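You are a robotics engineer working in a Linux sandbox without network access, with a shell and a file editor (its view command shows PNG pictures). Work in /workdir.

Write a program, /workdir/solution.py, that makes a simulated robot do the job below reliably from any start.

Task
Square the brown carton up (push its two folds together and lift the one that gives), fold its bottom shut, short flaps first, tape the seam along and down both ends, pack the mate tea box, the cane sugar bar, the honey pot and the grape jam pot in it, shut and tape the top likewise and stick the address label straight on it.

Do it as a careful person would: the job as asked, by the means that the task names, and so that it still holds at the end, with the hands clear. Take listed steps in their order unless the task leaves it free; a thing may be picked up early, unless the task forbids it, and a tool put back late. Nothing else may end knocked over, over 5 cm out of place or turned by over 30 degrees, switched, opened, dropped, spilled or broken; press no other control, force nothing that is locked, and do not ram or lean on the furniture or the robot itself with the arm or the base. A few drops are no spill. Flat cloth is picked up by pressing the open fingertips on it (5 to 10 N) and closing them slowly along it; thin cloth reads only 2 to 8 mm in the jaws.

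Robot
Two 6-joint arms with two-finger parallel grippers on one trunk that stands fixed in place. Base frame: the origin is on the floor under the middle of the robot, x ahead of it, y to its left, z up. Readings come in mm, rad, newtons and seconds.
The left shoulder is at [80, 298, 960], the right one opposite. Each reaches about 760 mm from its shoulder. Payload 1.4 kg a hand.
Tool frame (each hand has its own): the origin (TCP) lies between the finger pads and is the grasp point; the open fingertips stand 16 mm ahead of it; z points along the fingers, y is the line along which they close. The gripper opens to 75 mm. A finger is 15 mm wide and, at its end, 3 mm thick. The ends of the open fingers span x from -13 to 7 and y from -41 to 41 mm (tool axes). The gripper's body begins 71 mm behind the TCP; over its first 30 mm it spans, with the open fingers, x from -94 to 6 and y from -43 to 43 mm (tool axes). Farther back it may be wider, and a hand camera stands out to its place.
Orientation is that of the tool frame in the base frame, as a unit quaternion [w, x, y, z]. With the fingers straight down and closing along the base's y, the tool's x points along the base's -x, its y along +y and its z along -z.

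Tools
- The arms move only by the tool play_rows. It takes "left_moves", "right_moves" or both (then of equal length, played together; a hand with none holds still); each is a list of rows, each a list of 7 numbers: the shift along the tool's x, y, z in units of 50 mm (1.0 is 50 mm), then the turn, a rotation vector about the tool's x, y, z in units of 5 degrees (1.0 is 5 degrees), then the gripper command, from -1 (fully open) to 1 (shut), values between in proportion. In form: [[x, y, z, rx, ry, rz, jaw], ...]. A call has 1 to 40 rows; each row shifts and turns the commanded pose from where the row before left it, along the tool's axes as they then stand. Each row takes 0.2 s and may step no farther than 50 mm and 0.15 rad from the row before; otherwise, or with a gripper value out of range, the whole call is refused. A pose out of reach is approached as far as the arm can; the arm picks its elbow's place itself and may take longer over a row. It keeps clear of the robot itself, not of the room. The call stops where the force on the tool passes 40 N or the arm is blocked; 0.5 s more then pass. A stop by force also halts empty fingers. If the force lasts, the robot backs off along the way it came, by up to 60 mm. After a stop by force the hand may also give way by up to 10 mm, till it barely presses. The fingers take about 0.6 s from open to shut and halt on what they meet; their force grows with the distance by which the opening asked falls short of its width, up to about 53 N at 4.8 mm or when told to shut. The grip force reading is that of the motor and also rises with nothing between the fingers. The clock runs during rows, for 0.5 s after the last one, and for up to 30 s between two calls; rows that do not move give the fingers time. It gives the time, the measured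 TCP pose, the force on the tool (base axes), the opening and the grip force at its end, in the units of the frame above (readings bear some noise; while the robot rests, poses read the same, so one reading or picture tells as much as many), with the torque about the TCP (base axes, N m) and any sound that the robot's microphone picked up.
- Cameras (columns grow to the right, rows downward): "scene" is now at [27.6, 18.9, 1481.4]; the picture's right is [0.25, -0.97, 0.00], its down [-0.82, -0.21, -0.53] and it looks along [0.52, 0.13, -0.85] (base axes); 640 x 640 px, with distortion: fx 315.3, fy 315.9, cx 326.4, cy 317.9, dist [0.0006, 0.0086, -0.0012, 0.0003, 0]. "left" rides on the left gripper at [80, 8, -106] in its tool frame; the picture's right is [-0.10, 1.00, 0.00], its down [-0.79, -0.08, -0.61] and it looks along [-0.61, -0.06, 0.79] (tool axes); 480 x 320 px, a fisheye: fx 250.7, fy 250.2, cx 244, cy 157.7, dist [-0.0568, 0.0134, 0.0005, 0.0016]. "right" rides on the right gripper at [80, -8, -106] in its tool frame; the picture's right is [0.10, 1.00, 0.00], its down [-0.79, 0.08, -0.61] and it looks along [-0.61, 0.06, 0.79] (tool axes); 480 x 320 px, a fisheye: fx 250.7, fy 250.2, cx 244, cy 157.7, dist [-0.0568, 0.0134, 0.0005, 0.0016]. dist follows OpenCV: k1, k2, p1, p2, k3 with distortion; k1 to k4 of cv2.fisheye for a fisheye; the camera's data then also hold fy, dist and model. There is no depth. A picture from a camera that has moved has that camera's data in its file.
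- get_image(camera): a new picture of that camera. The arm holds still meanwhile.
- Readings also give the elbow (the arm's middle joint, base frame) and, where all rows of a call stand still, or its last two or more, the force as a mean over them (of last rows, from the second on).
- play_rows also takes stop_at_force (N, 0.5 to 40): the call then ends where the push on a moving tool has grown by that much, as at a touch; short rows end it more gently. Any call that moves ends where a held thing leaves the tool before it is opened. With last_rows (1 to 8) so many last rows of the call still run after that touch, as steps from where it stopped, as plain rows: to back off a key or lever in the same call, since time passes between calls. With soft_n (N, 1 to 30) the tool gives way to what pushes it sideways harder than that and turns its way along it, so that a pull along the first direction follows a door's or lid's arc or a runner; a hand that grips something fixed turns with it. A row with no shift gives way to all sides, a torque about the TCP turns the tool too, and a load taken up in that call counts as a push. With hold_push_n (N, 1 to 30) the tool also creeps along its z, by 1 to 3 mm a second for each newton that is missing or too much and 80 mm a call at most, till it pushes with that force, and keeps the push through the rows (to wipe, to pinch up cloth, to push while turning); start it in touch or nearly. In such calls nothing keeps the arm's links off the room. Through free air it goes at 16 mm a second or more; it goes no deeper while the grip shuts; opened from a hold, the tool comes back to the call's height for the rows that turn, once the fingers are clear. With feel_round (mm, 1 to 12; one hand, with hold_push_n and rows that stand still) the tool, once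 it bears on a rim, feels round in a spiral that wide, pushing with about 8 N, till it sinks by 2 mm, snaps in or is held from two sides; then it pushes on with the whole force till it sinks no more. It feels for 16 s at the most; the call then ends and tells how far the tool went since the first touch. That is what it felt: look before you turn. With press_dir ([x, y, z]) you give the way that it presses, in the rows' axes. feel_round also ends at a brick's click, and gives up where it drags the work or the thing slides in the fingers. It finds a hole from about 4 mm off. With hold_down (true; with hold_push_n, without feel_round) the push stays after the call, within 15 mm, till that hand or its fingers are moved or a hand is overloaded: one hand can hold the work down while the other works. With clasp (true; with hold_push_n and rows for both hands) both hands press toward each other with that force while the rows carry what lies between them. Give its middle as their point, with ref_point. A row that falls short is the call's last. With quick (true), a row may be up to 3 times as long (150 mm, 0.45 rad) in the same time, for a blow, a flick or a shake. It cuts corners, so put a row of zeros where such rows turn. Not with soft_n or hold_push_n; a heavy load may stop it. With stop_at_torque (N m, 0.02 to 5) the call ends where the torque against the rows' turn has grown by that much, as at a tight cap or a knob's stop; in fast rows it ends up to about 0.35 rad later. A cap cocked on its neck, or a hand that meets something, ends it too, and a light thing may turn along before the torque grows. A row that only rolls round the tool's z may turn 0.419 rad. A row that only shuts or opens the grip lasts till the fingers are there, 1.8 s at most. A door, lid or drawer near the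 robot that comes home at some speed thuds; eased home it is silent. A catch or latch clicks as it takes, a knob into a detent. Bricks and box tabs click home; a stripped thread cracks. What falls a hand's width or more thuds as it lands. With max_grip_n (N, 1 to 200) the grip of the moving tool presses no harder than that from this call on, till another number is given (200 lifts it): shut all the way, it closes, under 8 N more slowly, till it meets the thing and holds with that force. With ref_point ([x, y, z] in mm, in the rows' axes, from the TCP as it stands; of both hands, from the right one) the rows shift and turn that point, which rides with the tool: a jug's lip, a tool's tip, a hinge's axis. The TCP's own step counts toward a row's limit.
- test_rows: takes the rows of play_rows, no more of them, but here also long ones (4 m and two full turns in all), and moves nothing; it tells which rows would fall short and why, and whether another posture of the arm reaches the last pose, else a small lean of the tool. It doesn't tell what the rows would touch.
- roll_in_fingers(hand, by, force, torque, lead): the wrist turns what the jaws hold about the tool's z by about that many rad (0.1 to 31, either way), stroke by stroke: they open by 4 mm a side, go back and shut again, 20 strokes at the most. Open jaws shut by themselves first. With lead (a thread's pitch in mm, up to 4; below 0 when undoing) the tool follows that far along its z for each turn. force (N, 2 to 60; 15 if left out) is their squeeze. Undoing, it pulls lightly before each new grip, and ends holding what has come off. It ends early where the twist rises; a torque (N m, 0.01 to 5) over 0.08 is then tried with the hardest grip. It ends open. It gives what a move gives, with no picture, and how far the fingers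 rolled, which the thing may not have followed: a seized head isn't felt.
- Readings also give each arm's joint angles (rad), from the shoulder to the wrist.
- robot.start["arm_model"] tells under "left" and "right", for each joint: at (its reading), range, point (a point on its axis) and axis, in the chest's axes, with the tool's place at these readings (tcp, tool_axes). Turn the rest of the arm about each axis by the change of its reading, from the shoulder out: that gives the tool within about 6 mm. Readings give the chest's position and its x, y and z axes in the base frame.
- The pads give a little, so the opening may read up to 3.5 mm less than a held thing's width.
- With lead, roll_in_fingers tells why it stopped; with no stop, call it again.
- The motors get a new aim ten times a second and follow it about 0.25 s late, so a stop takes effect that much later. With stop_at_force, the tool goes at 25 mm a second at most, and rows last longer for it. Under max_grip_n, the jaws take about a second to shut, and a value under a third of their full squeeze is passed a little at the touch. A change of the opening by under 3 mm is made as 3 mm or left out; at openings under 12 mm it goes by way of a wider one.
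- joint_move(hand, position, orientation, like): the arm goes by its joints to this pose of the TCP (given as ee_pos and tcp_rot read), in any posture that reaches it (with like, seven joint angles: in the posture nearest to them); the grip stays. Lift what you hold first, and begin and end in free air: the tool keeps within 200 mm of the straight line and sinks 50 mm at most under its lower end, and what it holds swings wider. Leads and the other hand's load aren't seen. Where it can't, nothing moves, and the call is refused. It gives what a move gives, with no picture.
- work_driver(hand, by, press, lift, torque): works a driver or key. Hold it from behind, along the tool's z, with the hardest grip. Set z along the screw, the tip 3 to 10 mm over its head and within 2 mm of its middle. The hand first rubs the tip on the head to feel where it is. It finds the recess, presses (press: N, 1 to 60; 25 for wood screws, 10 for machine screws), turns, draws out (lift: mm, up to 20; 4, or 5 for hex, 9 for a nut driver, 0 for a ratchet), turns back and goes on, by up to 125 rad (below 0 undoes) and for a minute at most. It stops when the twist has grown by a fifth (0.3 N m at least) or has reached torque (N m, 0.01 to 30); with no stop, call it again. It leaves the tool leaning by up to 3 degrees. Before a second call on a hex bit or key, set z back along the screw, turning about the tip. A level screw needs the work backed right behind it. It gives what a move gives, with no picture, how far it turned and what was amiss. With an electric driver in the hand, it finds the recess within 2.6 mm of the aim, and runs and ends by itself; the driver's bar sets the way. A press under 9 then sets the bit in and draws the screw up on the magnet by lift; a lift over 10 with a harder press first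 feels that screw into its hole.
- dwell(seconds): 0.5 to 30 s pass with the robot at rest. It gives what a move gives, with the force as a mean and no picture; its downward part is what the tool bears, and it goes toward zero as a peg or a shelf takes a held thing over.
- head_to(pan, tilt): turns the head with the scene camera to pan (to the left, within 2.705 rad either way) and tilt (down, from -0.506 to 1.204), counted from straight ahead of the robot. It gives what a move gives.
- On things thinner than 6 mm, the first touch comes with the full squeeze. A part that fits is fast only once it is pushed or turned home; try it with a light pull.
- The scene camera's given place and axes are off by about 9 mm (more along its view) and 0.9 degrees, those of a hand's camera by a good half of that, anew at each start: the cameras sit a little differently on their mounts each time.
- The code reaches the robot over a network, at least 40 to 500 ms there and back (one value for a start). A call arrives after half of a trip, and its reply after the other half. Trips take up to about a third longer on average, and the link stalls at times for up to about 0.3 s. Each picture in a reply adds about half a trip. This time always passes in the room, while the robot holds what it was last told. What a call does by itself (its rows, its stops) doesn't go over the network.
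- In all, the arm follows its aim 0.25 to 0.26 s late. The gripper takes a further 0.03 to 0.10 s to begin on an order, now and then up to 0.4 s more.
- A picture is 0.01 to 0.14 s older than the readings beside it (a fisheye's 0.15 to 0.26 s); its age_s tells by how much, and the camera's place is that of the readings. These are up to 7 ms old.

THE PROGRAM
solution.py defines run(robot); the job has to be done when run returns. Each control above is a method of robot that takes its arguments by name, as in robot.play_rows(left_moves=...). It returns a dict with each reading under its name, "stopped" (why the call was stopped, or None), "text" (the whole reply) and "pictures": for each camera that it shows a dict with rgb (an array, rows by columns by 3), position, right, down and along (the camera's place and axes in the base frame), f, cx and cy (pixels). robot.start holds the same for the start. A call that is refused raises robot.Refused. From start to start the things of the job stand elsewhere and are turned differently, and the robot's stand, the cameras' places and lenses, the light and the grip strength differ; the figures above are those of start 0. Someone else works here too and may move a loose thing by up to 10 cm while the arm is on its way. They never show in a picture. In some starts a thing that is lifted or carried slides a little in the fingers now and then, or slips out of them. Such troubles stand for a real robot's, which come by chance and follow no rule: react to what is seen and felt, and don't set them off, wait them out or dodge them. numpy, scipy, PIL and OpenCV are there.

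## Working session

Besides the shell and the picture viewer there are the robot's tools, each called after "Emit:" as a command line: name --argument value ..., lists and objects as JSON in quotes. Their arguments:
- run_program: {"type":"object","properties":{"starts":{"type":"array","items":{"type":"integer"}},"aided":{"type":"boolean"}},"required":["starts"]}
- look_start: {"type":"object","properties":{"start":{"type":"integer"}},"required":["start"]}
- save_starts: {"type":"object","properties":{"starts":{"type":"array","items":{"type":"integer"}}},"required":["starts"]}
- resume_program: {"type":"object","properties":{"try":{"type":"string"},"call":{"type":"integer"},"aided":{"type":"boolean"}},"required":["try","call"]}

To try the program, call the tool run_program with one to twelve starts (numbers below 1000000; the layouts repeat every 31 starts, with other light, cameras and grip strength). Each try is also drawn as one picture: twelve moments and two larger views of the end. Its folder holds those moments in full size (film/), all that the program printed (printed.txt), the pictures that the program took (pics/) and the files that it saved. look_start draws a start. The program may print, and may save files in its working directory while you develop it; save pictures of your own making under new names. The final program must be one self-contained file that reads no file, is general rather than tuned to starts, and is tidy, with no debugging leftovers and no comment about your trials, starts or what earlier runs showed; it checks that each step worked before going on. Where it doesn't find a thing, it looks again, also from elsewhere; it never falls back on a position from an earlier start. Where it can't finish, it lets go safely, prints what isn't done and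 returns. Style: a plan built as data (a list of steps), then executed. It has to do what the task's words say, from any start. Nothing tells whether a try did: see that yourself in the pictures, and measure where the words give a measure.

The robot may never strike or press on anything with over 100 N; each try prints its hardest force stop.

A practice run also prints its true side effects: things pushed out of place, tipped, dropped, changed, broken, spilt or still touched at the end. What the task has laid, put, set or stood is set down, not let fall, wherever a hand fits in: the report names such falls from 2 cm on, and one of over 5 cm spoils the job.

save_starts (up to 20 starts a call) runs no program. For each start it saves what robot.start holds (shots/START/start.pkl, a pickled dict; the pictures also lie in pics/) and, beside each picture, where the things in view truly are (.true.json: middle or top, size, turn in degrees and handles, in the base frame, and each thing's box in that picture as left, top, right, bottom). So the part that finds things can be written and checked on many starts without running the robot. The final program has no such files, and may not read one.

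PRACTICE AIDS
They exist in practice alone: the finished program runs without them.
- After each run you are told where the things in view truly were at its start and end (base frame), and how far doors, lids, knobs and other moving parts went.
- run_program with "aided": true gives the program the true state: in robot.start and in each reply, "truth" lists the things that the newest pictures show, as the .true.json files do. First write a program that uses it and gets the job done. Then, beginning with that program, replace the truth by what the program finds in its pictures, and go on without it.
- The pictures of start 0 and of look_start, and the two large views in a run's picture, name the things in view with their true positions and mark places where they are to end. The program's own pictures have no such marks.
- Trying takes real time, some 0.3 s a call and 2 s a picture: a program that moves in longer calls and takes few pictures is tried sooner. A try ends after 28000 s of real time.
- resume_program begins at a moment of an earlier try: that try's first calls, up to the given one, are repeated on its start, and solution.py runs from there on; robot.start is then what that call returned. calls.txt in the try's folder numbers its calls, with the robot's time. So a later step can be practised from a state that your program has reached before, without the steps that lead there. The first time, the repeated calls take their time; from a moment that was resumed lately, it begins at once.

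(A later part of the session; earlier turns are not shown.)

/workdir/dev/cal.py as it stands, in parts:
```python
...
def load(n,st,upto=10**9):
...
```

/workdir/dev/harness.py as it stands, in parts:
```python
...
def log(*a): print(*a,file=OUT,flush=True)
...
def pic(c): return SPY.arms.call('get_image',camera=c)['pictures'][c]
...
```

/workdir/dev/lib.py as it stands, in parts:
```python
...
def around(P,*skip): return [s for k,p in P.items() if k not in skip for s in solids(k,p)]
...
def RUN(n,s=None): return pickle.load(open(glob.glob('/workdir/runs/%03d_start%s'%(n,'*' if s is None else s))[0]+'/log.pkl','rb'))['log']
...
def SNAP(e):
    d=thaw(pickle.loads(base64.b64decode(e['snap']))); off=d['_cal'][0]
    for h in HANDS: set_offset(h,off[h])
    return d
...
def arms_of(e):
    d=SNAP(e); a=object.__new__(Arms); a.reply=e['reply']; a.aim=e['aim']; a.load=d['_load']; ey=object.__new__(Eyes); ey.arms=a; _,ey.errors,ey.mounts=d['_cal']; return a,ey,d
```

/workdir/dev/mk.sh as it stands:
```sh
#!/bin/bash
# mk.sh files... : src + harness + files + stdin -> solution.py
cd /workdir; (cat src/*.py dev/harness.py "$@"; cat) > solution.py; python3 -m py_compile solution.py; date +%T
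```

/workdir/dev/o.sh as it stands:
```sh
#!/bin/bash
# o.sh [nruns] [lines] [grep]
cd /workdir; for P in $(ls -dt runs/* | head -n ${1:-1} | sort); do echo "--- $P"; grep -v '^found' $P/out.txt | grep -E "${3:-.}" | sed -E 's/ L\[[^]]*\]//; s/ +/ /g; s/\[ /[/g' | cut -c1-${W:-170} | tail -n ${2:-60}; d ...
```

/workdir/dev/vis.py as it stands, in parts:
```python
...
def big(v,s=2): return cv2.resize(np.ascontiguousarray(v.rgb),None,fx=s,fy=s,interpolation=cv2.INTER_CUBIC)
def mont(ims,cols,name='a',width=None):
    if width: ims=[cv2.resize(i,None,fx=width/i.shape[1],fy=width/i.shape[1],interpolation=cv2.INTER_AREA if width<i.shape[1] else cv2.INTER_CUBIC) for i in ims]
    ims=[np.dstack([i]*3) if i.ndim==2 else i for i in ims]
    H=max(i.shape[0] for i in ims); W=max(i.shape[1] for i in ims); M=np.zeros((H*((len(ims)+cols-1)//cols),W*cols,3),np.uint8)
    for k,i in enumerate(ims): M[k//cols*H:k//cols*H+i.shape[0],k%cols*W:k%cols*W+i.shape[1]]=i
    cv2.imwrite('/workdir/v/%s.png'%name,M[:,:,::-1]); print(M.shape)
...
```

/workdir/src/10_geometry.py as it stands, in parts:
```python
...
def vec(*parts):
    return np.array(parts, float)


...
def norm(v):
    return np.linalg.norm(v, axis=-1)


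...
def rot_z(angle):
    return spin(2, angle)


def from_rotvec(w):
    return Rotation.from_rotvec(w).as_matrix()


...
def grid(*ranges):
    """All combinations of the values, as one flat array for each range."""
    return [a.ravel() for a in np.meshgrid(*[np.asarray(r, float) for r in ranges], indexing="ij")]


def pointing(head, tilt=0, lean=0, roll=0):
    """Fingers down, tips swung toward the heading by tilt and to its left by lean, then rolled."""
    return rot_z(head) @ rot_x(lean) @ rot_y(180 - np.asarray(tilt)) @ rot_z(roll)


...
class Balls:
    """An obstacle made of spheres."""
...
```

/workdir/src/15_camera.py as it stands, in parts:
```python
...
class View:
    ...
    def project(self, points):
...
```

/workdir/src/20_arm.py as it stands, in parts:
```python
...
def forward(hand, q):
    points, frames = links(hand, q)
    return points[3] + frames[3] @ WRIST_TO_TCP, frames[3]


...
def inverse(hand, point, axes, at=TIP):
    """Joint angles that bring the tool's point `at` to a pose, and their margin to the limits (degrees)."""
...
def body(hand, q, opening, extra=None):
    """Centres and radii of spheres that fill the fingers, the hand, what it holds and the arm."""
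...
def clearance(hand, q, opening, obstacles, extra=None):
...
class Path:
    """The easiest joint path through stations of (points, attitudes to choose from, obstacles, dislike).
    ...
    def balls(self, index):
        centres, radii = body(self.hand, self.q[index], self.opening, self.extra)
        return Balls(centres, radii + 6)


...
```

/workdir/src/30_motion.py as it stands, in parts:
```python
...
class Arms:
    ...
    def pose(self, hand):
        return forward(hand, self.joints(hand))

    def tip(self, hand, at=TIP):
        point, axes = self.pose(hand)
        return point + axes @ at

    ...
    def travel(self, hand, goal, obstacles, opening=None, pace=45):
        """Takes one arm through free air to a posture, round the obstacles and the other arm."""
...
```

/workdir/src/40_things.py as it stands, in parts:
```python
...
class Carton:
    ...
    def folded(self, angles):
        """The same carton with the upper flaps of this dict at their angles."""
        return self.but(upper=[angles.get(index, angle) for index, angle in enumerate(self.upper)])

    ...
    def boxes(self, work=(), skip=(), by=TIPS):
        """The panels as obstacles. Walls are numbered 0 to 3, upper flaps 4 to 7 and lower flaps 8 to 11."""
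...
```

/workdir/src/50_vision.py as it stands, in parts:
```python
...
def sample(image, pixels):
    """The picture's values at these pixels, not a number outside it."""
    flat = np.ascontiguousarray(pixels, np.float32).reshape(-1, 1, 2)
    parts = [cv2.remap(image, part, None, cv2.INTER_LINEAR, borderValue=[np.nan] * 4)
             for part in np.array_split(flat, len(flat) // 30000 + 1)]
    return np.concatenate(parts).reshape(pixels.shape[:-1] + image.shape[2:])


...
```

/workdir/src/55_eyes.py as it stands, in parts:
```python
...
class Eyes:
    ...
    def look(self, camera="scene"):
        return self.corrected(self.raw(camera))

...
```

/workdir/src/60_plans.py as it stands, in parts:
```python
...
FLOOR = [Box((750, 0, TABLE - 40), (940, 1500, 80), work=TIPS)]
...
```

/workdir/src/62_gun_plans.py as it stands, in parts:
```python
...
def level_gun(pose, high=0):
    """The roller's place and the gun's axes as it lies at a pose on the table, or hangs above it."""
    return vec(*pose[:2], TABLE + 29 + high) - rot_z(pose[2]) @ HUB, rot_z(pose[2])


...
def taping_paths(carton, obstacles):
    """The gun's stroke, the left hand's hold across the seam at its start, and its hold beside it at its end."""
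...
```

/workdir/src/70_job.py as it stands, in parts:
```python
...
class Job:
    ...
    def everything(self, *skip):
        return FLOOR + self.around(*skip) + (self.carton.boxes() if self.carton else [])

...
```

```bash
cd /workdir; dev/o.sh 1 70
```

```text
--- runs/073_start9
CRASH Trouble('there is no room or reach to tape the seam') [('main', 1766), ('do', 1750), ('tape', 1583), ('sound', 1221)]
```

```bash
cd /workdir/dev; cat > _t.py <<'EOF'
from lib import *
e=[e for e in RUN(71,9) if e['n']==195][0]; d=SNAP(e); c=d['carton']; things=around(d['poses'])
r=taping_paths(c,FLOOR+things); print([k.strain for k in r[1:]],r[1].pitches)
tilt, lean, roll, place = grid(range(0, 46, 15), range(-45, 1, 15), range(-135, 181, 45), range(-30, 71, 25)); k=r[3].picks[0]; print(tilt[k],lean[k],roll[k],place[k])
for s in range(7,11):
    ce,ra=body('left',r[3].q[1],0); b=r[1].balls(s); D=norm(ce[:,None]-b.centres[None])-ra[:,None]-b.radii[None]; i,j=np.unravel_index(D.argmin(),D.shape); print(s,D.min().round(),i-len(ra),j-len(b.radii))
print([ (round(inverse('right',*forward('right',q),at=0)[1]),round(clearance('right',q,22,FLOOR+things+c.folded(dict.fromkeys(range(4),90)).boxes(),TAPING_GRIP.balls)+0)) for q in r[1].q])
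EOF
OMP_NUM_THREADS=1 python3 _t.py
```

```text
[np.float64(26.320020582752967), np.float64(0.9273515028438697), np.float64(0.8579194089040112)] [np.float64(80.0), np.float64(86.0), np.float64(86.0), np.float64(86.0), np.float64(80.0), np.float64(80.0), np.float64(50.0), np.float64(38.0), np.float64(35.0), np.float64(35.0), np.float64(57.0), np.float64(55.0)]
15.0 0.0 -90.0 -5.0
7 32.0 -3 -17
8 26.0 -2 -17
9 47.0 -2 -17
10 19.0 -17 -27
[(21, 105), (33, 56), (35, 23), (35, 44), (40, 45), (46, 43), (45, 48), (38, 46), (37, 36), (29, 14), (34, -5), (53, 82)]
```

```bash
cd /workdir/dev; ls ../v | head -30; cat > _t.py <<'EOF'
from vis import *
out=[]
for n,s in ((67,9),(66,16),(66,10)):
  L=RUN(n,s); e31=[e for e in L if e['n']==31][0]; a,ey,d=arms_of(e31); P=d['poses']['gun']; p,R=level_gun(P); best=None
  for e in L[:31]:
    if e['pictures'] and 'right' in e['pictures']:
        class Fake:
            def call(s,*a,**k): return {'pictures':e['pictures']}
            def balls(s,h): return Balls(np.zeros((0,3)),np.zeros(0))
        ey.arms=Fake(); v=ey.look('right'); u=v.project(p+R@vec(-40,30,0)); dist=norm(v.position-p)
        if 40<u[0]<440 and 30<u[1]<200 and (p-v.position)@v.axes[:,2]>0 and (best is None or dist<best[0]): best=dist,v
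  if best:
    v=best[1]; x,y=np.meshgrid(np.arange(-170,50,.5),np.arange(130,-50,-.5)); pts=p+np.dstack([x,y,x*0+22])@R.T
    im=np.nan_to_num(sample(v.rgb.astype(np.float32),v.project(pts))).clip(0,255).astype(np.uint8); im=(255*(im/255.)**.6).astype(np.uint8).copy()
    cv2.circle(im,(340,260),24,(0,255,255),1); cv2.circle(im,(132,130),104,(0,255,255),1); out.append(im); print(n,s,best[0],(v.position-p)@R)
mont(out,3)
EOF
python3 _t.py
```

```text
a.png
m0.png
m1.png
m2.png
sheet.png
67 9 708.6608310374845 [-543.4  402.   212.9]
66 16 664.329884727707 [-467.4  424.4  206.7]
66 10 654.4420806745381 [-453.4  416.9  221.1]
(360, 1320, 3)
```

View /workdir/v/a.png

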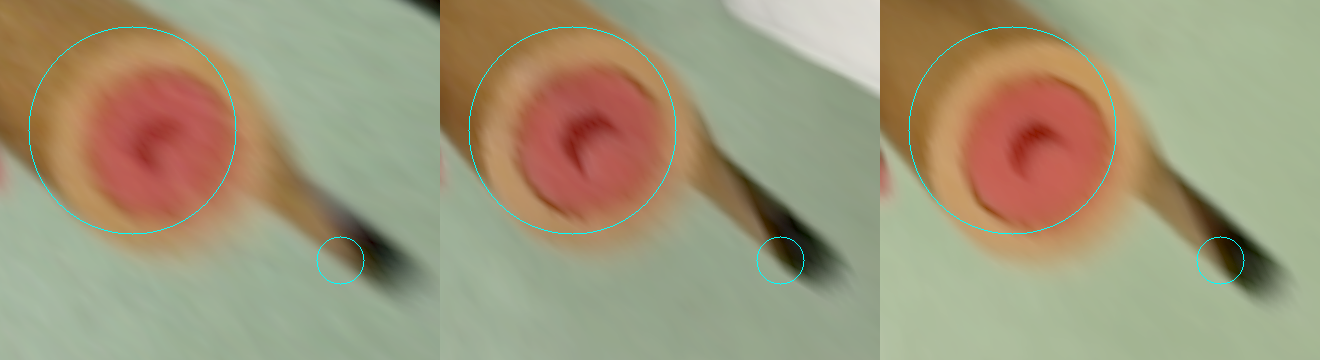

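```bash
cd /workdir; cat >> dev/harness.py <<'EOF'
def aim_camera(hand,target,far,obstacles,dirs=None):
    place,att=JOB.eyes.mounts[hand]; hd,tl,ro=grid(range(-180,180,20),(0,10,20),(0,)) if dirs is None else dirs
    A=pointing(hd,tl,0,ro)@from_rotvec(np.cross(att[:,2],Z)/norm(np.cross(att[:,2],Z))*np.arccos(att[2,2]))
    return Path(hand,[(target-(A@att[:,2])*far,A,obstacles,tl/30)],75,at=place)
EOF
dev/mk.sh dev/_r.py <<'EOF'
def main(a):
    g=a.load['right']=TAPING_GRIP; p=vec(520,-130,1060); R=rot_z(75)
    q,m=inverse('right',p,R@g.axes,g.at); log(m); a.travel('right',q,JOB.everything())
    P=aim_camera('left',p+R@vec(-25,12,25),110,JOB.everything()+[a.balls('right')]); log(P.strain); a.travel('left',P.q[0],JOB.everything(),75); pic('left')
EOF
```

```text
10:36:30
```

Emit:
resume_program --try "071_start9" --call 195 --aided true

```text
start 9: the program ran to its end; ended at 492 s after 3 calls; force stops 0; side effects: farm gun is still touched; picture: runs/074_start9/film.png
truly, at the start (base frame, mm): brown carton middle [511.0, 56.0, 742.0], turned -91.0 degrees; mate tea box middle [577.0, 256.0, 761.0], turned 130.0 degrees; brown carton inside top [467.0, 57.0, 818.0], turned -91.0 degrees; cane sugar bar middle [481.0, 406.0, 758.0], turned -27.0 degrees; honey pot middle [482.0, -279.0, 763.0], turned -140.0 degrees; grape jam pot middle [574.0, -274.0, 763.0], turned -95.0 degrees; address label middle [693.0, 267.0, 815.0], turned -103.0 degrees; brown carton back bottom flap middle [420.0, -92.0, 751.0], turned to 0.0 degrees (shut 90.0, open 0.0); brown carton front bottom flap middle [423.0, 58.0, 742.0], turned to 0.0 degrees (shut 90.0, open 0.0); brown carton left bottom flap middle [427.0, 93.0, 748.0], turned to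 0.0 degrees (shut 90.0, open 0.0); brown carton back wall middle [509.0, -93.0, 751.0], turned to 178.0 degrees (shut 90.0, open 0.0); brown carton left wall middle [512.0, 92.0, 748.0], turned to 2.0 degrees (shut 90.0, open 0.0); brown carton back top flap middle [597.0, -95.0, 751.0], turned to 0.0 degrees (shut 90.0, open 0.0)
truly, at the end (base frame, mm): brown carton middle [436.0, -86.0, 866.0], turned -26.0 degrees; cane sugar bar middle [481.0, 406.0, 758.0], turned -27.0 degrees; honey pot middle [482.0, -279.0, 763.0], turned -140.0 degrees; grape jam pot middle [574.0, -274.0, 763.0], turned -95.0 degrees; address label middle [693.0, 267.0, 815.0], turned -103.0 degrees; brown carton front bottom flap middle [448.0, -60.0, 942.0], turned to 48.5 degrees (shut 90.0, open 0.0); red tape gun middle [460.0, -258.0, 1054.0], turned 75.0 degrees; brown carton left bottom flap middle [403.0, 16.0, 915.0], turned to 86.6 degrees (shut 90.0, open 0.0); brown carton back bottom flap middle [493.0, 32.0, 948.0], turned to 35.9 degrees (shut 90.0, open 0.0); brown carton left wall middle [369.0, 32.0, 866.0], turned to 90.1 degrees (shut 90.0, open 0.0); brown carton front top flap middle [436.0, -85.0, 778.0], turned to 1.0 degrees (shut 90.0, open 0.0); brown carton back wall middle [503.0, 52.0, 866.0], turned to 89.9 degrees (shut 90.0, open 0.0); brown carton right top flap middle [569.0, -66.0, 782.0], turned to 0.0 degrees (shut 90.0, open 0.0); brown carton left top flap middle [369.0, 32.0, 782.0], turned to 0.3 degrees (shut 90.0, open 0.0); brown carton back top flap middle [502.0, 52.0, 778.0], turned to 0.8 degrees (shut 90.0, open 0.0)
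truly, parts that move: brown carton back bottom flap turns from 90 (shut) to 0 (open) degrees: 0 at the start, 0 to 35.9 on the way, 35.9 at the end; brown carton front bottom flap turns from 90 (shut) to 0 (open) degrees: 0 at the start, 0 to 48.5 on the way, 48.5 at the end; brown carton left bottom flap turns from 90 (shut) to 0 (open) degrees: 0 at the start, 0 to 86.6 on the way, 86.6 at the end; brown carton back wall turns from 90 (shut) to 0 (open) degrees: 178 at the start, 89.9 to 178 on the way, 89.9 at the end; brown carton left wall turns from 90 (shut) to 0 (open) degrees: 2 at the start, 2 to 90.1 on the way, 90.1 at the end; brown carton back top flap turns from 90 (shut) to 0 (open) degrees: 0 at the start, 0 to 0.8 on the way, 0.8 at the end; brown carton front top flap turns from 90 (shut) to 0 (open) degrees: 1 at the start, 1 to 1 on the way, 1 at the end; brown carton right bottom flap turns from 90 (shut) to 0 (open) degrees: 87 at the start, 87 to 87 on the way, 87 at the end
```

```bash
cd /workdir; dev/o.sh 1 70; cd dev; cat >> lib.py <<'EOF'
def view_of(e,cam=None):
    a,ey,d=arms_of(e); cam=cam or list(e['pictures'])[0]; a.call=lambda *x,**k:{'pictures':e['pictures']}; return ey.look(cam),a,d
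EOF
cat > _t.py <<'EOF'
from vis import *
e=RUN(74,9)[-1]; v,a,d=view_of(e); g=TAPING_GRIP; p,R=a.tip('right',g.at),a.pose('right')[1]@g.axes.T; print((v.position-p)@R)
x,y=np.meshgrid(np.arange(-110,40,1/3),np.arange(80,-50,-1/3)); pts=p+np.dstack([x,y,x*0+25])@R.T
im=np.nan_to_num(sample(v.rgb.astype(np.float32),v.project(pts))).clip(0,255); im=(255*(im/255.)**.6).astype(np.uint8).copy()
cv2.circle(im,(330,240),36,(0,255,255),1); cv2.circle(im,(18,45),156,(0,255,255),1)
mont([(255*(big(v,1.2)/255.)**.6).astype(np.uint8),im],2)
EOF
python3 _t.py
```

```text
--- runs/074_start9
-5.468106328016553
325.0448580307042
[-26.2 119.6  54.8]
(390, 1152, 3)
```

View /workdir/v/a.png

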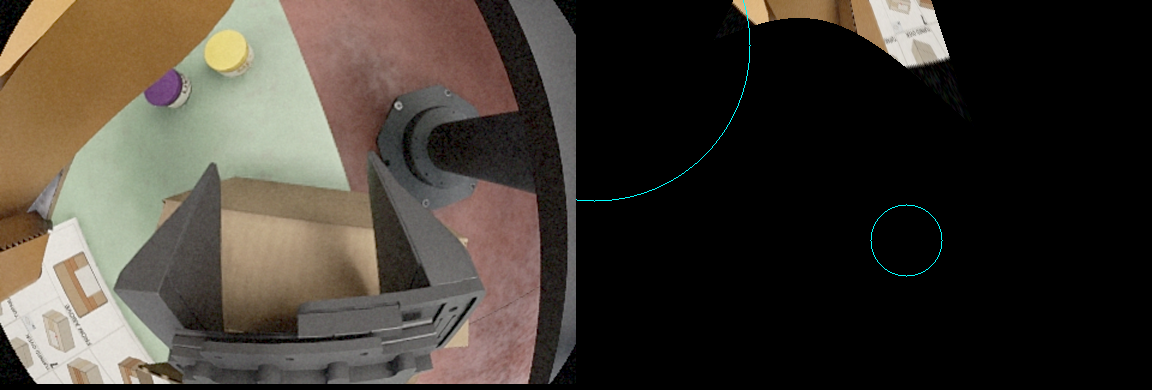

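```bash
cd /workdir; wc -l src/*.py dev/*.py; cat src/62_gun_plans.py
```

```text
   122 src/10_geometry.py
    44 src/15_camera.py
   216 src/20_arm.py
   195 src/30_motion.py
   103 src/40_things.py
   296 src/50_vision.py
    71 src/55_eyes.py
   203 src/60_plans.py
    88 src/62_gun_plans.py
   313 src/70_job.py
    18 dev/_m.py
     1 dev/_r.py
     6 dev/_t.py
     2 dev/all.py
    33 dev/base0.py
   137 dev/bot.py
    15 dev/cache.py
    14 dev/cal.py
    15 dev/ex1.py
    41 dev/ex_fold.py
    58 dev/ex_gun.py
    42 dev/ex_long.py
    40 dev/ex_turn.py
    22 dev/fake.py
     5 dev/film.py
   115 dev/harness.py
    77 dev/kin.py
    21 dev/kin0.py
    23 dev/lay.py
    53 dev/lib.py
    13 dev/mont.py
     7 dev/res.py
    15 dev/s1.py
    23 dev/show.py
    14 dev/sq.py
    18 dev/stiff.py
     6 dev/t.py
    29 dev/t1.py
    25 dev/t2.py
    22 dev/t3.py
    27 dev/t4.py
    38 dev/t5.py
    14 dev/t6.py
    25 dev/tr.py
    49 dev/vis.py
  2714 total
# ---------------------------------------------------------------- ways of handling the tape gun
# The gun's frame has its origin in the roller, x away from the handle and y toward the roll.

ROLLER, HUB = 12.0, vec(-104, 65, 0)
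GUN_BALLS = np.array([(*(HUB + heading(angle) * 30 + Z * side), 24) for angle in range(0, 360, 60) for side in (-6, 6)]
                     + [(x, 34.5, 0, 16) for x in range(-274, -169, 25)] + [(-39, 28, z, 14) for z in (-14, 14)])
END = LENGTH / 2 + CARD / 2
TOP = HEIGHT / 2 + CARD
TAIL = 58.0


class GunGrip:
    """How the right hand holds the gun: the hand's axes in the gun's frame, and the gun's parts in the hand's."""

    weight = 4.6

    def __init__(self, along, tilt, roll):
        self.tip, self.axes = vec(along, 34.5, -16), pointing(0, tilt, 0, roll)
        self.at, self.centre = self.in_hand(vec(0, 0, 0)), self.in_hand(vec(-120, 55, 0))
        self.balls = np.column_stack([self.in_hand(GUN_BALLS[:, :3]), GUN_BALLS[:, 3]])

    def in_hand(self, points):
        return (points - self.tip) @ self.axes + TIP


GUN_GRIPS = CARRYING_GRIP, TAPING_GRIP = GunGrip(-194, 15, 0), GunGrip(-181, 10, 180)


def level_gun(pose, high=0):
    """The roller's place and the gun's axes as it lies at a pose on the table, or hangs above it."""
    return vec(*pose[:2], TABLE + 29 + high) - rot_z(pose[2]) @ HUB, rot_z(pose[2])


def gun_path(grip, pose, obstacles):
    """The right hand's path down to the lying gun."""
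    stops = [level_gun(pose, high) for high in (65, 30, 0)]
    return Path("right", [(point, axes @ grip.axes, obstacles, 0) for point, axes in stops], 50, grip.at, roomy=10)


def regrip_pose(home, obstacles):
    """A pose near the gun's own at which the hand can take it both ways round."""
    def crowding(pose):
        point, axes = level_gun(pose)
        room = min((thing.distance(point + GUN_BALLS[:, :3] @ axes.T) - GUN_BALLS[:, 3]).min() for thing in obstacles)
        reach = min(inverse("right", point, axes @ grip.axes, grip.at)[1] for grip in GUN_GRIPS)
        return strain(reach, room, 40) + norm(pose - home) / 150 + abs(pose[1] + 450) / 200

    poses = sorted(np.column_stack(grid(range(480, 621, 20), range(-520, -299, 20), range(20, 71, 10))), key=crowding)
    return cheapest(((effort([gun_path(grip, pose, obstacles) for grip in GUN_GRIPS]) + crowding(pose), pose)
                     for pose in poses), 1.5, 30)


def gun_axes(carton, pitch):
    """The gun upright over the seam, its roller lower than its handle by `pitch`."""
    return rot_z(bearing(carton.axes[:, 0])) @ rot_y(pitch) @ rot_x(90)


STROKE = ((END + 55, TOP + 45, 80), (END + 45, TOP - TAIL, 86), (END + ROLLER, TOP - TAIL, 86), (END + ROLLER, TOP, 86),
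          (END - 10, TOP + ROLLER, 80), (40, TOP + ROLLER, 80), (-40, TOP + ROLLER, 50), (-END + 10, TOP + ROLLER, 38),
          (-END - 2 * ROLLER, TOP, 35), (-END - ROLLER, TOP - TAIL, 35), (-END - ROLLER, TOP - TAIL, 65),
          (-END - 40, TOP + 40, 55))


def taping_paths(carton, obstacles):
    """The gun's stroke, the left hand's hold across the seam at its start, and its hold beside it at its end."""
    shut, grip = carton.folded(dict.fromkeys(range(4), 90)), TAPING_GRIP
    near, more = obstacles + shut.boxes(work=range(4, 8)), vec(-8, -4, 0, 4, 8)
    stroke = Path("right", [(shut.place(x, 0, z), gun_axes(shut, pitch + more) @ grip.axes, near, abs(more) / 10)
                            for x, z, pitch in STROKE], 22, grip.at, grip.balls, stride=50, roomy=10)
    stroke.pitches = [pitch + more[pick] for (_, _, pitch), pick in zip(STROKE, stroke.picks)]
    tilt, roll = grid((10, 20, 30, 40), (0, 180))
    axes, clear = pointing(bearing(shut.axes[:, 0]), tilt, 0, roll), [stroke.balls(step) for step in range(6)]
    gap = FLAP / 2 * (np.sin(carton.upper[3] * DEG) - np.sin(carton.upper[2] * DEG))
    across = Path("left", [(shut.place(-78, gap * part, TOP + high), axes, near + clear, abs(tilt - 30) / 30)
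                           for high, part in ((90, 1), (45, 1), (20, 0.3), (2, 0))], FULL_OPENING, rigid=True, roomy=30)
    tilt, lean, roll, place = grid(range(0, 46, 15), range(-45, 1, 15), range(-135, 181, 45), range(-30, 71, 25))
    axes, clear = pointing(bearing(shut.axes[:, 0]), tilt, lean, roll), [stroke.balls(step) for step in range(7, 11)]
    beside = Path("left", [(shut.place(place, 50, TOP + high), axes, near + clear, abs(lean) / 100 + tilt / 150)
                           for high in (45, 2)], 0, rigid=True, roomy=35)
    return effort([stroke, across, beside]), stroke, across, beside


def taping_place(carton, things):
    """The place near this one where the shut carton is taped most easily."""
    places = [carton.but(centre=vec(x, y, carton.centre[2]), axes=rot_z(bearing(vec(x, y, 0) - arm_base("left")) + turn))
              for x, y, turn in zip(*grid(range(450, 531, 20), range(-70, 31, 25), (6, 11)))]
    places.sort(key=lambda place: tight(place.room(things), 60) + norm(place.centre - carton.centre) / 150)
    return cheapest(((taping_paths(place, FLOOR + things)[0] + tight(place.room(things)), place) for place in places), 4, 14)
```

```bash
cd /workdir; cat src/70_job.py
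```

```text
# ---------------------------------------------------------------- the job


class Job:
    """The steps of the job. Each looks at how things stand, does what is missing and checks it."""

    def __init__(self, arms, eyes):
        self.arms, self.eyes = arms, eyes
        self.poses, self.carton = {}, None

    def around(self, *skip):
        return [solid for name, pose in self.poses.items() if name not in skip for solid in solids(name, pose)]

    def everything(self, *skip):
        return FLOOR + self.around(*skip) + (self.carton.boxes() if self.carton else [])

    def park(self):
        for hand in sorted(HANDS, key=lambda hand: -self.arms.tip(hand)[2]):
            self.arms.park(hand, self.everything())

    def look_at_carton(self, expected=None):
        self.carton = expected or self.carton
        self.park()
        self.carton = self.eyes.carton(self.carton)
        return self.carton

    def find_all(self, view):
        found = {name: look.find(view, *WORK_AREA) for name, look in LOOKS.items()}
        log("found", *["%s %.2f" % (name, shown) for name, (_, shown) in found.items()])
        poses = {name: pose for name, (pose, _) in found.items()}
        x, y, yaw = poses["flat"] = right_way_round(view, poses["flat"])
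        self.poses = {name: pose for name, pose in poses.items() if name != "flat"} | {"leaflet": find_leaflet(view)}
        self.carton = lying(vec(x, y, 0) - heading(yaw) * WIDTH / 2, yaw, 2)
        return poses

    def survey(self):
        arms, eyes = self.arms, self.eyes
        for hand in HANDS:
            arms.park(hand, UNKNOWN_ROOM)
        arms.call("head_to", **HEAD)
        views = [eyes.raw("scene")]
        poses = self.find_all(views[0])
        for hand in HANDS:
            for posture in SURVEY_POSTURES[hand]:
                arms.travel(hand, vec(*posture) * DEG, self.everything())
                views.append(eyes.raw(hand))
            arms.park(hand, self.everything())
        log("calibrated", eyes.calibrate(views, {name: poses[name] for name in LANDMARKS}))
        self.find_all(eyes.look())

    def pinch(self, *hands):
        self.arms.grip(0, *hands)
        if min(map(self.arms.opening, hands)) < 1:
            raise Trouble("the fingers missed the flap")

    def square_up(self):
        arms, flat, things = self.arms, self.carton, self.around()
        paths, states = sound(squaring_paths(flat, things), "square the carton up")
        stopper, lifter = "left", "right"

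        def squeezing(step, force):
            carton = states[step]
            diagonal = unit(carton.axes @ (X * LENGTH + heading(carton.corner) * WIDTH))
            down = Z * (2 + force / 4)
            return {stopper: loaded(stopper, paths[stopper].q[step], diagonal * vec(force, force, 0) - down),
                    lifter: loaded(lifter, paths[lifter].q[step] + trim * (step < 3), -diagonal * force)}

        def span():
            return norm(arms.tip(stopper) - arms.tip(lifter))

        def gives(force):
            before = span()
            arms.play(squeezing(3, force), 10)
            log("squeeze", force, before.round(1), span().round(1), arms.tip(lifter)[2].round())
            return before - span() > 3.5

        arms.begin({hand: path.q[0] for hand, path in paths.items()}, self.everything(), 0)
        arms.play({hand: loaded(hand, backed(hand, path.q[1], -Z * 8 * (hand == lifter)), -Z * 2) for hand, path in paths.items()}, 12)
        log("table", arms.tip(lifter)[2].round(1))
        ready = paths[lifter].q[1]
        trim = backed(lifter, ready, Z * (arms.tip(lifter) + 7 - place_of(lifter, ready))) - ready
        arms.play({lifter: ready + trim}, 8)
        for force in (1.5, 6):
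            arms.play(squeezing(2, force), 7)
        if span() < LENGTH + WIDTH * np.cos(flat.corner * DEG) - 14:
            raise Trouble("a finger slid over the fold")
        arms.play(squeezing(3, 7), 7)
        note("lifted")
        opened = flat.corner > 8 or any(map(gives, range(9, 28, 2)))
        rest = [squeezing(step, force) for step, force in enumerate((6, 5, 4, 4, 4, 1, 0, 0), 4)]
        for both in rest if opened else (squeezing(3, 3), squeezing(2, 0), squeezing(1, 0)):
            arms.play(both, 9)
        along = flat.axes[:, 0]
        note("left alone")
        arms.shift({stopper: Z * 70 - along * 20, lifter: Z * 70 + along * 15})
        if self.look_at_carton(states[-1]).corner < 35:
            raise Trouble("the carton fell flat again")

    def carry(self, path, states):
        arms, hand = self.arms, path.hand
        arms.begin({hand: path.q[0]}, self.everything(), 48)
        arms.play({hand: path.q[1]}, 12)
        self.pinch(hand)
        note("pinched")
        arms.play({hand: [loaded(hand, q, Z * 1.3) for q in path.q[2:-2]]}, 14)
        note("carried")
        arms.play({hand: loaded(hand, path.q[-2], -Z)}, 6)
        note("down")
        arms.relax(hand)
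        arms.grip(40, hand)
        arms.play({hand: path.q[-1]}, 12)
        self.look_at_carton(states[-1])

    def stand_bottom_up(self):
        plan = standing_plan(self.carton, self.around())
        if plan[0] > 3.5:
            self.carry(*sound(dragging_plan(self.carton, self.around()), "turn the carton"))
            plan = standing_plan(self.carton, self.around())
        self.carry(*sound(plan, "stand the carton up"))
        if self.carton.axes[2, 2] < 0.95:
            raise Trouble("the carton does not stand")

    def reshape(self, paths, states):
        arms = self.arms
        arms.begin({hand: paths[hand].q[0] for hand in HANDS}, self.everything(), 44)
        arms.play({hand: paths[hand].q[1] for hand in HANDS}, 12)
        self.pinch(*HANDS)
        for step in range(1, len(states)):
            arms.play({hand: paths[hand].q[step + 1] for hand in HANDS}, 12)
            note("shape", states[step].corner)
        arms.relax(*HANDS)
        arms.grip(40, *HANDS)
        arms.play({hand: paths[hand].q[-1] for hand in HANDS}, 12)
        self.look_at_carton(states[-1])

    def true_up(self):
        """Card springs back, so the corners are bent well past square before the carton is left square."""
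        tube, things = self.carton, self.around()

        def through(place, swing):
            bent = place.but(corner=152, axes=rot_z(swing) @ goal.axes)
            return shaping_paths([tube] + slid(tube, bent) + slid(bent, goal.but(corner=86)), things)

        goal = self.closing_place()
        plans = (through(place, swing) for place in (goal, tube) for swing in (-40, -55, -25))
        self.reshape(*sound(cheapest(plans, 4), "true the carton up"))

    def closing_place(self):
        things = self.around()
        places = closing_places(things, 90 * (self.carton.centre[2] < 830), self.carton.centre)
        plans = ((long_flap_paths(place, FLOOR + things)[0] + tight(place.room(things)), place) for place in places)
        return sound(cheapest(plans, 3.5, 12), "fold the flaps")[0]

    def fold_short_flaps(self):
        arms, carton = self.arms, self.carton
        paths, = sound(short_flap_paths(carton, FLOOR + self.around(), 135), "fold the short flaps")
        arms.begin({hand: paths[hand].q[0] for hand in HANDS}, self.everything(), 44)
        arms.play({hand: paths[hand].pushing[1:] for hand in HANDS}, 10)
        note("short")
        arms.play({hand: paths[hand].q[-2:3:-1] for hand in HANDS}, 10)
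        arms.shift(dict.fromkeys(HANDS, Z * 75))
        if min(self.look_at_carton(carton.folded({0: 78, 1: 78})).upper[:2]) < 60:
            raise Trouble("a short flap stands open")

    def fold_long_flaps(self):
        arms, carton = self.arms, self.carton
        bridge, turn, push = sound(long_flap_paths(carton, FLOOR + self.around()), "fold the long flaps")
        away = carton.wall(3)[1]

        def turning(step, force=vec(0, 0, -6)):
            return loaded("left", turn.q[step + 1], force)

        arms.begin({"left": turn.q[0]}, self.everything(), 44)
        arms.play({"left": turn.q[1]}, 12)
        self.pinch("left")
        arms.travel("right", bridge.q[0], self.everything(), 10)
        arms.play({"right": [bridge.q[1]] + [loaded("right", q, -Z * 4, vec(-45, 0, -30)) for q in bridge.q[2:4]]}, 10)
        note("bridge")
        arms.play({"left": [turning(step) for step in range(4)]}, 8)
        note("42")
        arms.play({"right": bridge.q[4]}, 12)
        arms.play({"left": turning(4)}, 8)
        note("50")
        self.carton = carton.folded({0: 90, 1: 90, 2: 50})
        arms.travel("right", push.q[0], self.everything(), 0)
        arms.play({"right": push.q[1]}, 10)
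        pushes = [loaded("right", q, -carton.flap(3, max(0, angle - 15 * (angle < 80)))[2] * force)
                  for q, (angle, _, force) in zip(push.q, SECOND_FLAP)]
        holds = [turning(4, away * 0.6 * force * np.cos(angle * DEG) - Z * 6) for angle, _, force in SECOND_FLAP]
        arms.play({"right": pushes[2:], "left": holds[2:]}, 8)
        arms.play({"left": [turning(5, -Z * 3), turning(6, -Z * 3)]}, 8)
        note("68")
        arms.play({"left": [turn.q[6], turn.q[5], turn.q[4]]}, 8)
        arms.play({"right": [push.q[7], push.q[6], backed("right", push.q[5], Z * 20), backed("right", push.q[5], Z * 70)]}, 10)
        arms.relax("left")
        arms.grip(26, "left")
        arms.shift({"left": carton.flap(2, 42)[1] * 15 - arms.pose("left")[1][:, 2] * 40 + Z * 15})
        if min(self.look_at_carton(carton.folded({0: 87, 1: 87, 2: 40, 3: 48})).upper[2:]) < 25:
            raise Trouble("a long flap stands open")

    def slide_to(self, goal, flaps):
        self.carry(*sound(carrying_path(self.carton, goal, self.around(), flaps, 0), "slide the carton"))

    def turn_for_taping(self):
        self.slide_to(*sound(taping_place(self.carton, self.around()), "tape the carton"), [2, 3])

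    def take_gun(self, grip):
        arms = self.arms
        path = gun_path(grip, self.poses["gun"], self.everything("gun"))
        arms.begin({"right": path.q[0]}, self.everything(), 56)
        arms.play({"right": path.q[1:]}, 12)
        arms.settle({"right": path.q[-1]}, 2.5)
        arms.grip(0, "right")
        log("gun", arms.opening("right"), arms.tip("right", grip.at) - level_gun(self.poses["gun"])[0])
        if not 17 < arms.opening("right") < 27:
            raise Trouble("the fingers missed the tape gun")
        arms.load["right"] = grip
        del self.poses["gun"]
        arms.play({"right": path.q[1::-1]}, 12)

    def lay_gun(self, pose):
        arms = self.arms
        path = gun_path(arms.load["right"], pose, self.everything())
        arms.begin({"right": path.q[0]}, self.everything())
        arms.play({"right": [path.q[1], backed("right", path.q[2], -Z * 2)]}, 8)
        point, axes = arms.tip("right", arms.load["right"].at), arms.pose("right")[1] @ arms.load["right"].axes.T
        self.poses["gun"], arms.load["right"] = vec(*(point + axes @ HUB)[:2], bearing(axes[:, 0])), None
        arms.play({"right": path.q[2]}, 6)
        arms.relax("right")
        arms.grip(56, "right")
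        arms.play({"right": path.q[1::-1]}, 15)

    def turn_gun(self):
        self.gun_home = self.poses["gun"]
        pose, = sound(regrip_pose(self.gun_home, self.everything("gun")[1:]), "turn the tape gun")
        self.take_gun(CARRYING_GRIP)
        self.lay_gun(pose)
        self.gun_ready = pose

    def ready_gun(self):
        self.take_gun(TAPING_GRIP)

    def tape(self):
        arms, carton, grip = self.arms, self.carton, TAPING_GRIP
        stroke, across, beside = sound(taping_paths(carton, FLOOR + self.around()), "tape the seam")
        pitches, along = stroke.pitches, carton.axes[:, 0]

        def roller():
            return (arms.tip("right", grip.at) - carton.centre) @ carton.axes

        def holding(q, force, against=0):
            inward = unit((carton.centre - place_of("left", q)) * vec(1, 1, 0))
            return loaded("left", q, (inward / 5 - Z) * force - along * against)

        def roll(x, z, pitch, push=vec(0, 0, 0), hold=None):
            """Moves the roller while the left hand holds the carton against its push; gives its place and what was heard."""
            q = inverse("right", carton.place(x, 0, z), gun_axes(carton, pitch) @ grip.axes, grip.at)[0]
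            paths = {"right": loaded("right", q, carton.axes @ push, grip.at)}
            arms.play(paths if hold is None else paths | {"left": holding(hold, 15, push[0])}, 7)
            log("#%d" % SPY.n, "roll", (round(x), round(z), round(pitch)), roller().round(), (arms.push("right", grip.at) @ carton.axes).round(), arms.reply.get("heard", ""))
            if norm(roller() - vec(x, 0, z)) > 20:
                raise Trouble("the roller left its track")
            return roller()[0], roller()[2], arms.reply.get("heard", "")

        arms.begin({"left": across.q[0]}, self.everything(), FULL_OPENING)
        arms.play({"left": across.q[1]}, 12)
        for q, opening, force in zip(across.q[2:], (58, 44), (8, 15)):
            arms.asked["left"] = opening
            arms.play({"left": holding(q, force)}, 8)
        note("held")
        self.carton, hold = carton.folded(dict.fromkeys(range(4), 90)), across.q[3]
        arms.travel("right", stroke.q[0], self.everything())
        arms.play({"right": stroke.q[1]}, 12)
        x, _, _ = roll(END + ROLLER - 4, TOP - TAIL, pitches[2], -X / 2)
        for force in (3, 6):
            x, _, _ = roll(x, TOP - TAIL, pitches[2], -X * force, hold)
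        sounds = ""
        for z in np.linspace(TOP - TAIL, TOP - 10, 4)[1:]:
            x, _, heard = roll(x, z, pitches[2], Z - X * 6, hold)
            sounds += heard
        note("up")
        if "rip" not in sounds:
            raise Trouble("the tape did not take hold")
        edge = x - 5
        roll(x, TOP + 3, pitches[3], -X * 2, hold)
        roll(edge, TOP + ROLLER + 4, pitches[3] - 3, -X, hold)
        roll(edge - 16, TOP + ROLLER - 2, pitches[4], -X - Z, hold)
        _, z, _ = roll(edge - 18, TOP + ROLLER - 4, pitches[4], -X / 2 - Z * 2.5, hold)
        for x in (edge - 20, 75, 52, 30):
            _, z, _ = roll(x, z, pitches[5], -Z * 6 - X, hold)
        arms.relax("left")
        arms.shift({"left": Z * 60 - along * 40})
        arms.park("left", self.everything())
        note("left off")
        for x in (0, -35, -70):
            _, z, _ = roll(x, z, np.interp(x, (-END + 10, -40, 40), pitches[7:4:-1]), -Z * 5 - X)
        arms.travel("left", beside.q[0], self.everything(), 0)
        hold = beside.q[1]
        arms.play({"left": [hold, holding(hold, 6)]}, 8)
        _, z, _ = roll(-END + 14, z, pitches[7], -Z * 5 - X, hold)
        note("beside")
        roll(-END - 4, z + 2, pitches[8], -X - Z, hold)
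        roll(-END - ROLLER - 6, z - 4, pitches[8], -X, hold)
        x, _, _ = roll(-END - ROLLER + 2, TOP - 16, pitches[9], -Z, hold)
        for z, force in zip(np.linspace(TOP - 16, TOP - TAIL, 4), (4, 6, 6, 6)):
            x, _, _ = roll(x, z, pitches[9], X * force - Z, hold)
        note("down")
        for pitch in np.arange(pitches[9] + 8, pitches[10] + 17, 6):
            x, _, heard = roll(x, TOP - TAIL, pitch, X * 6 - Z, hold)
            if "snap" in heard:
                break
        note("cut")
        self.last = x, pitch, hold
```

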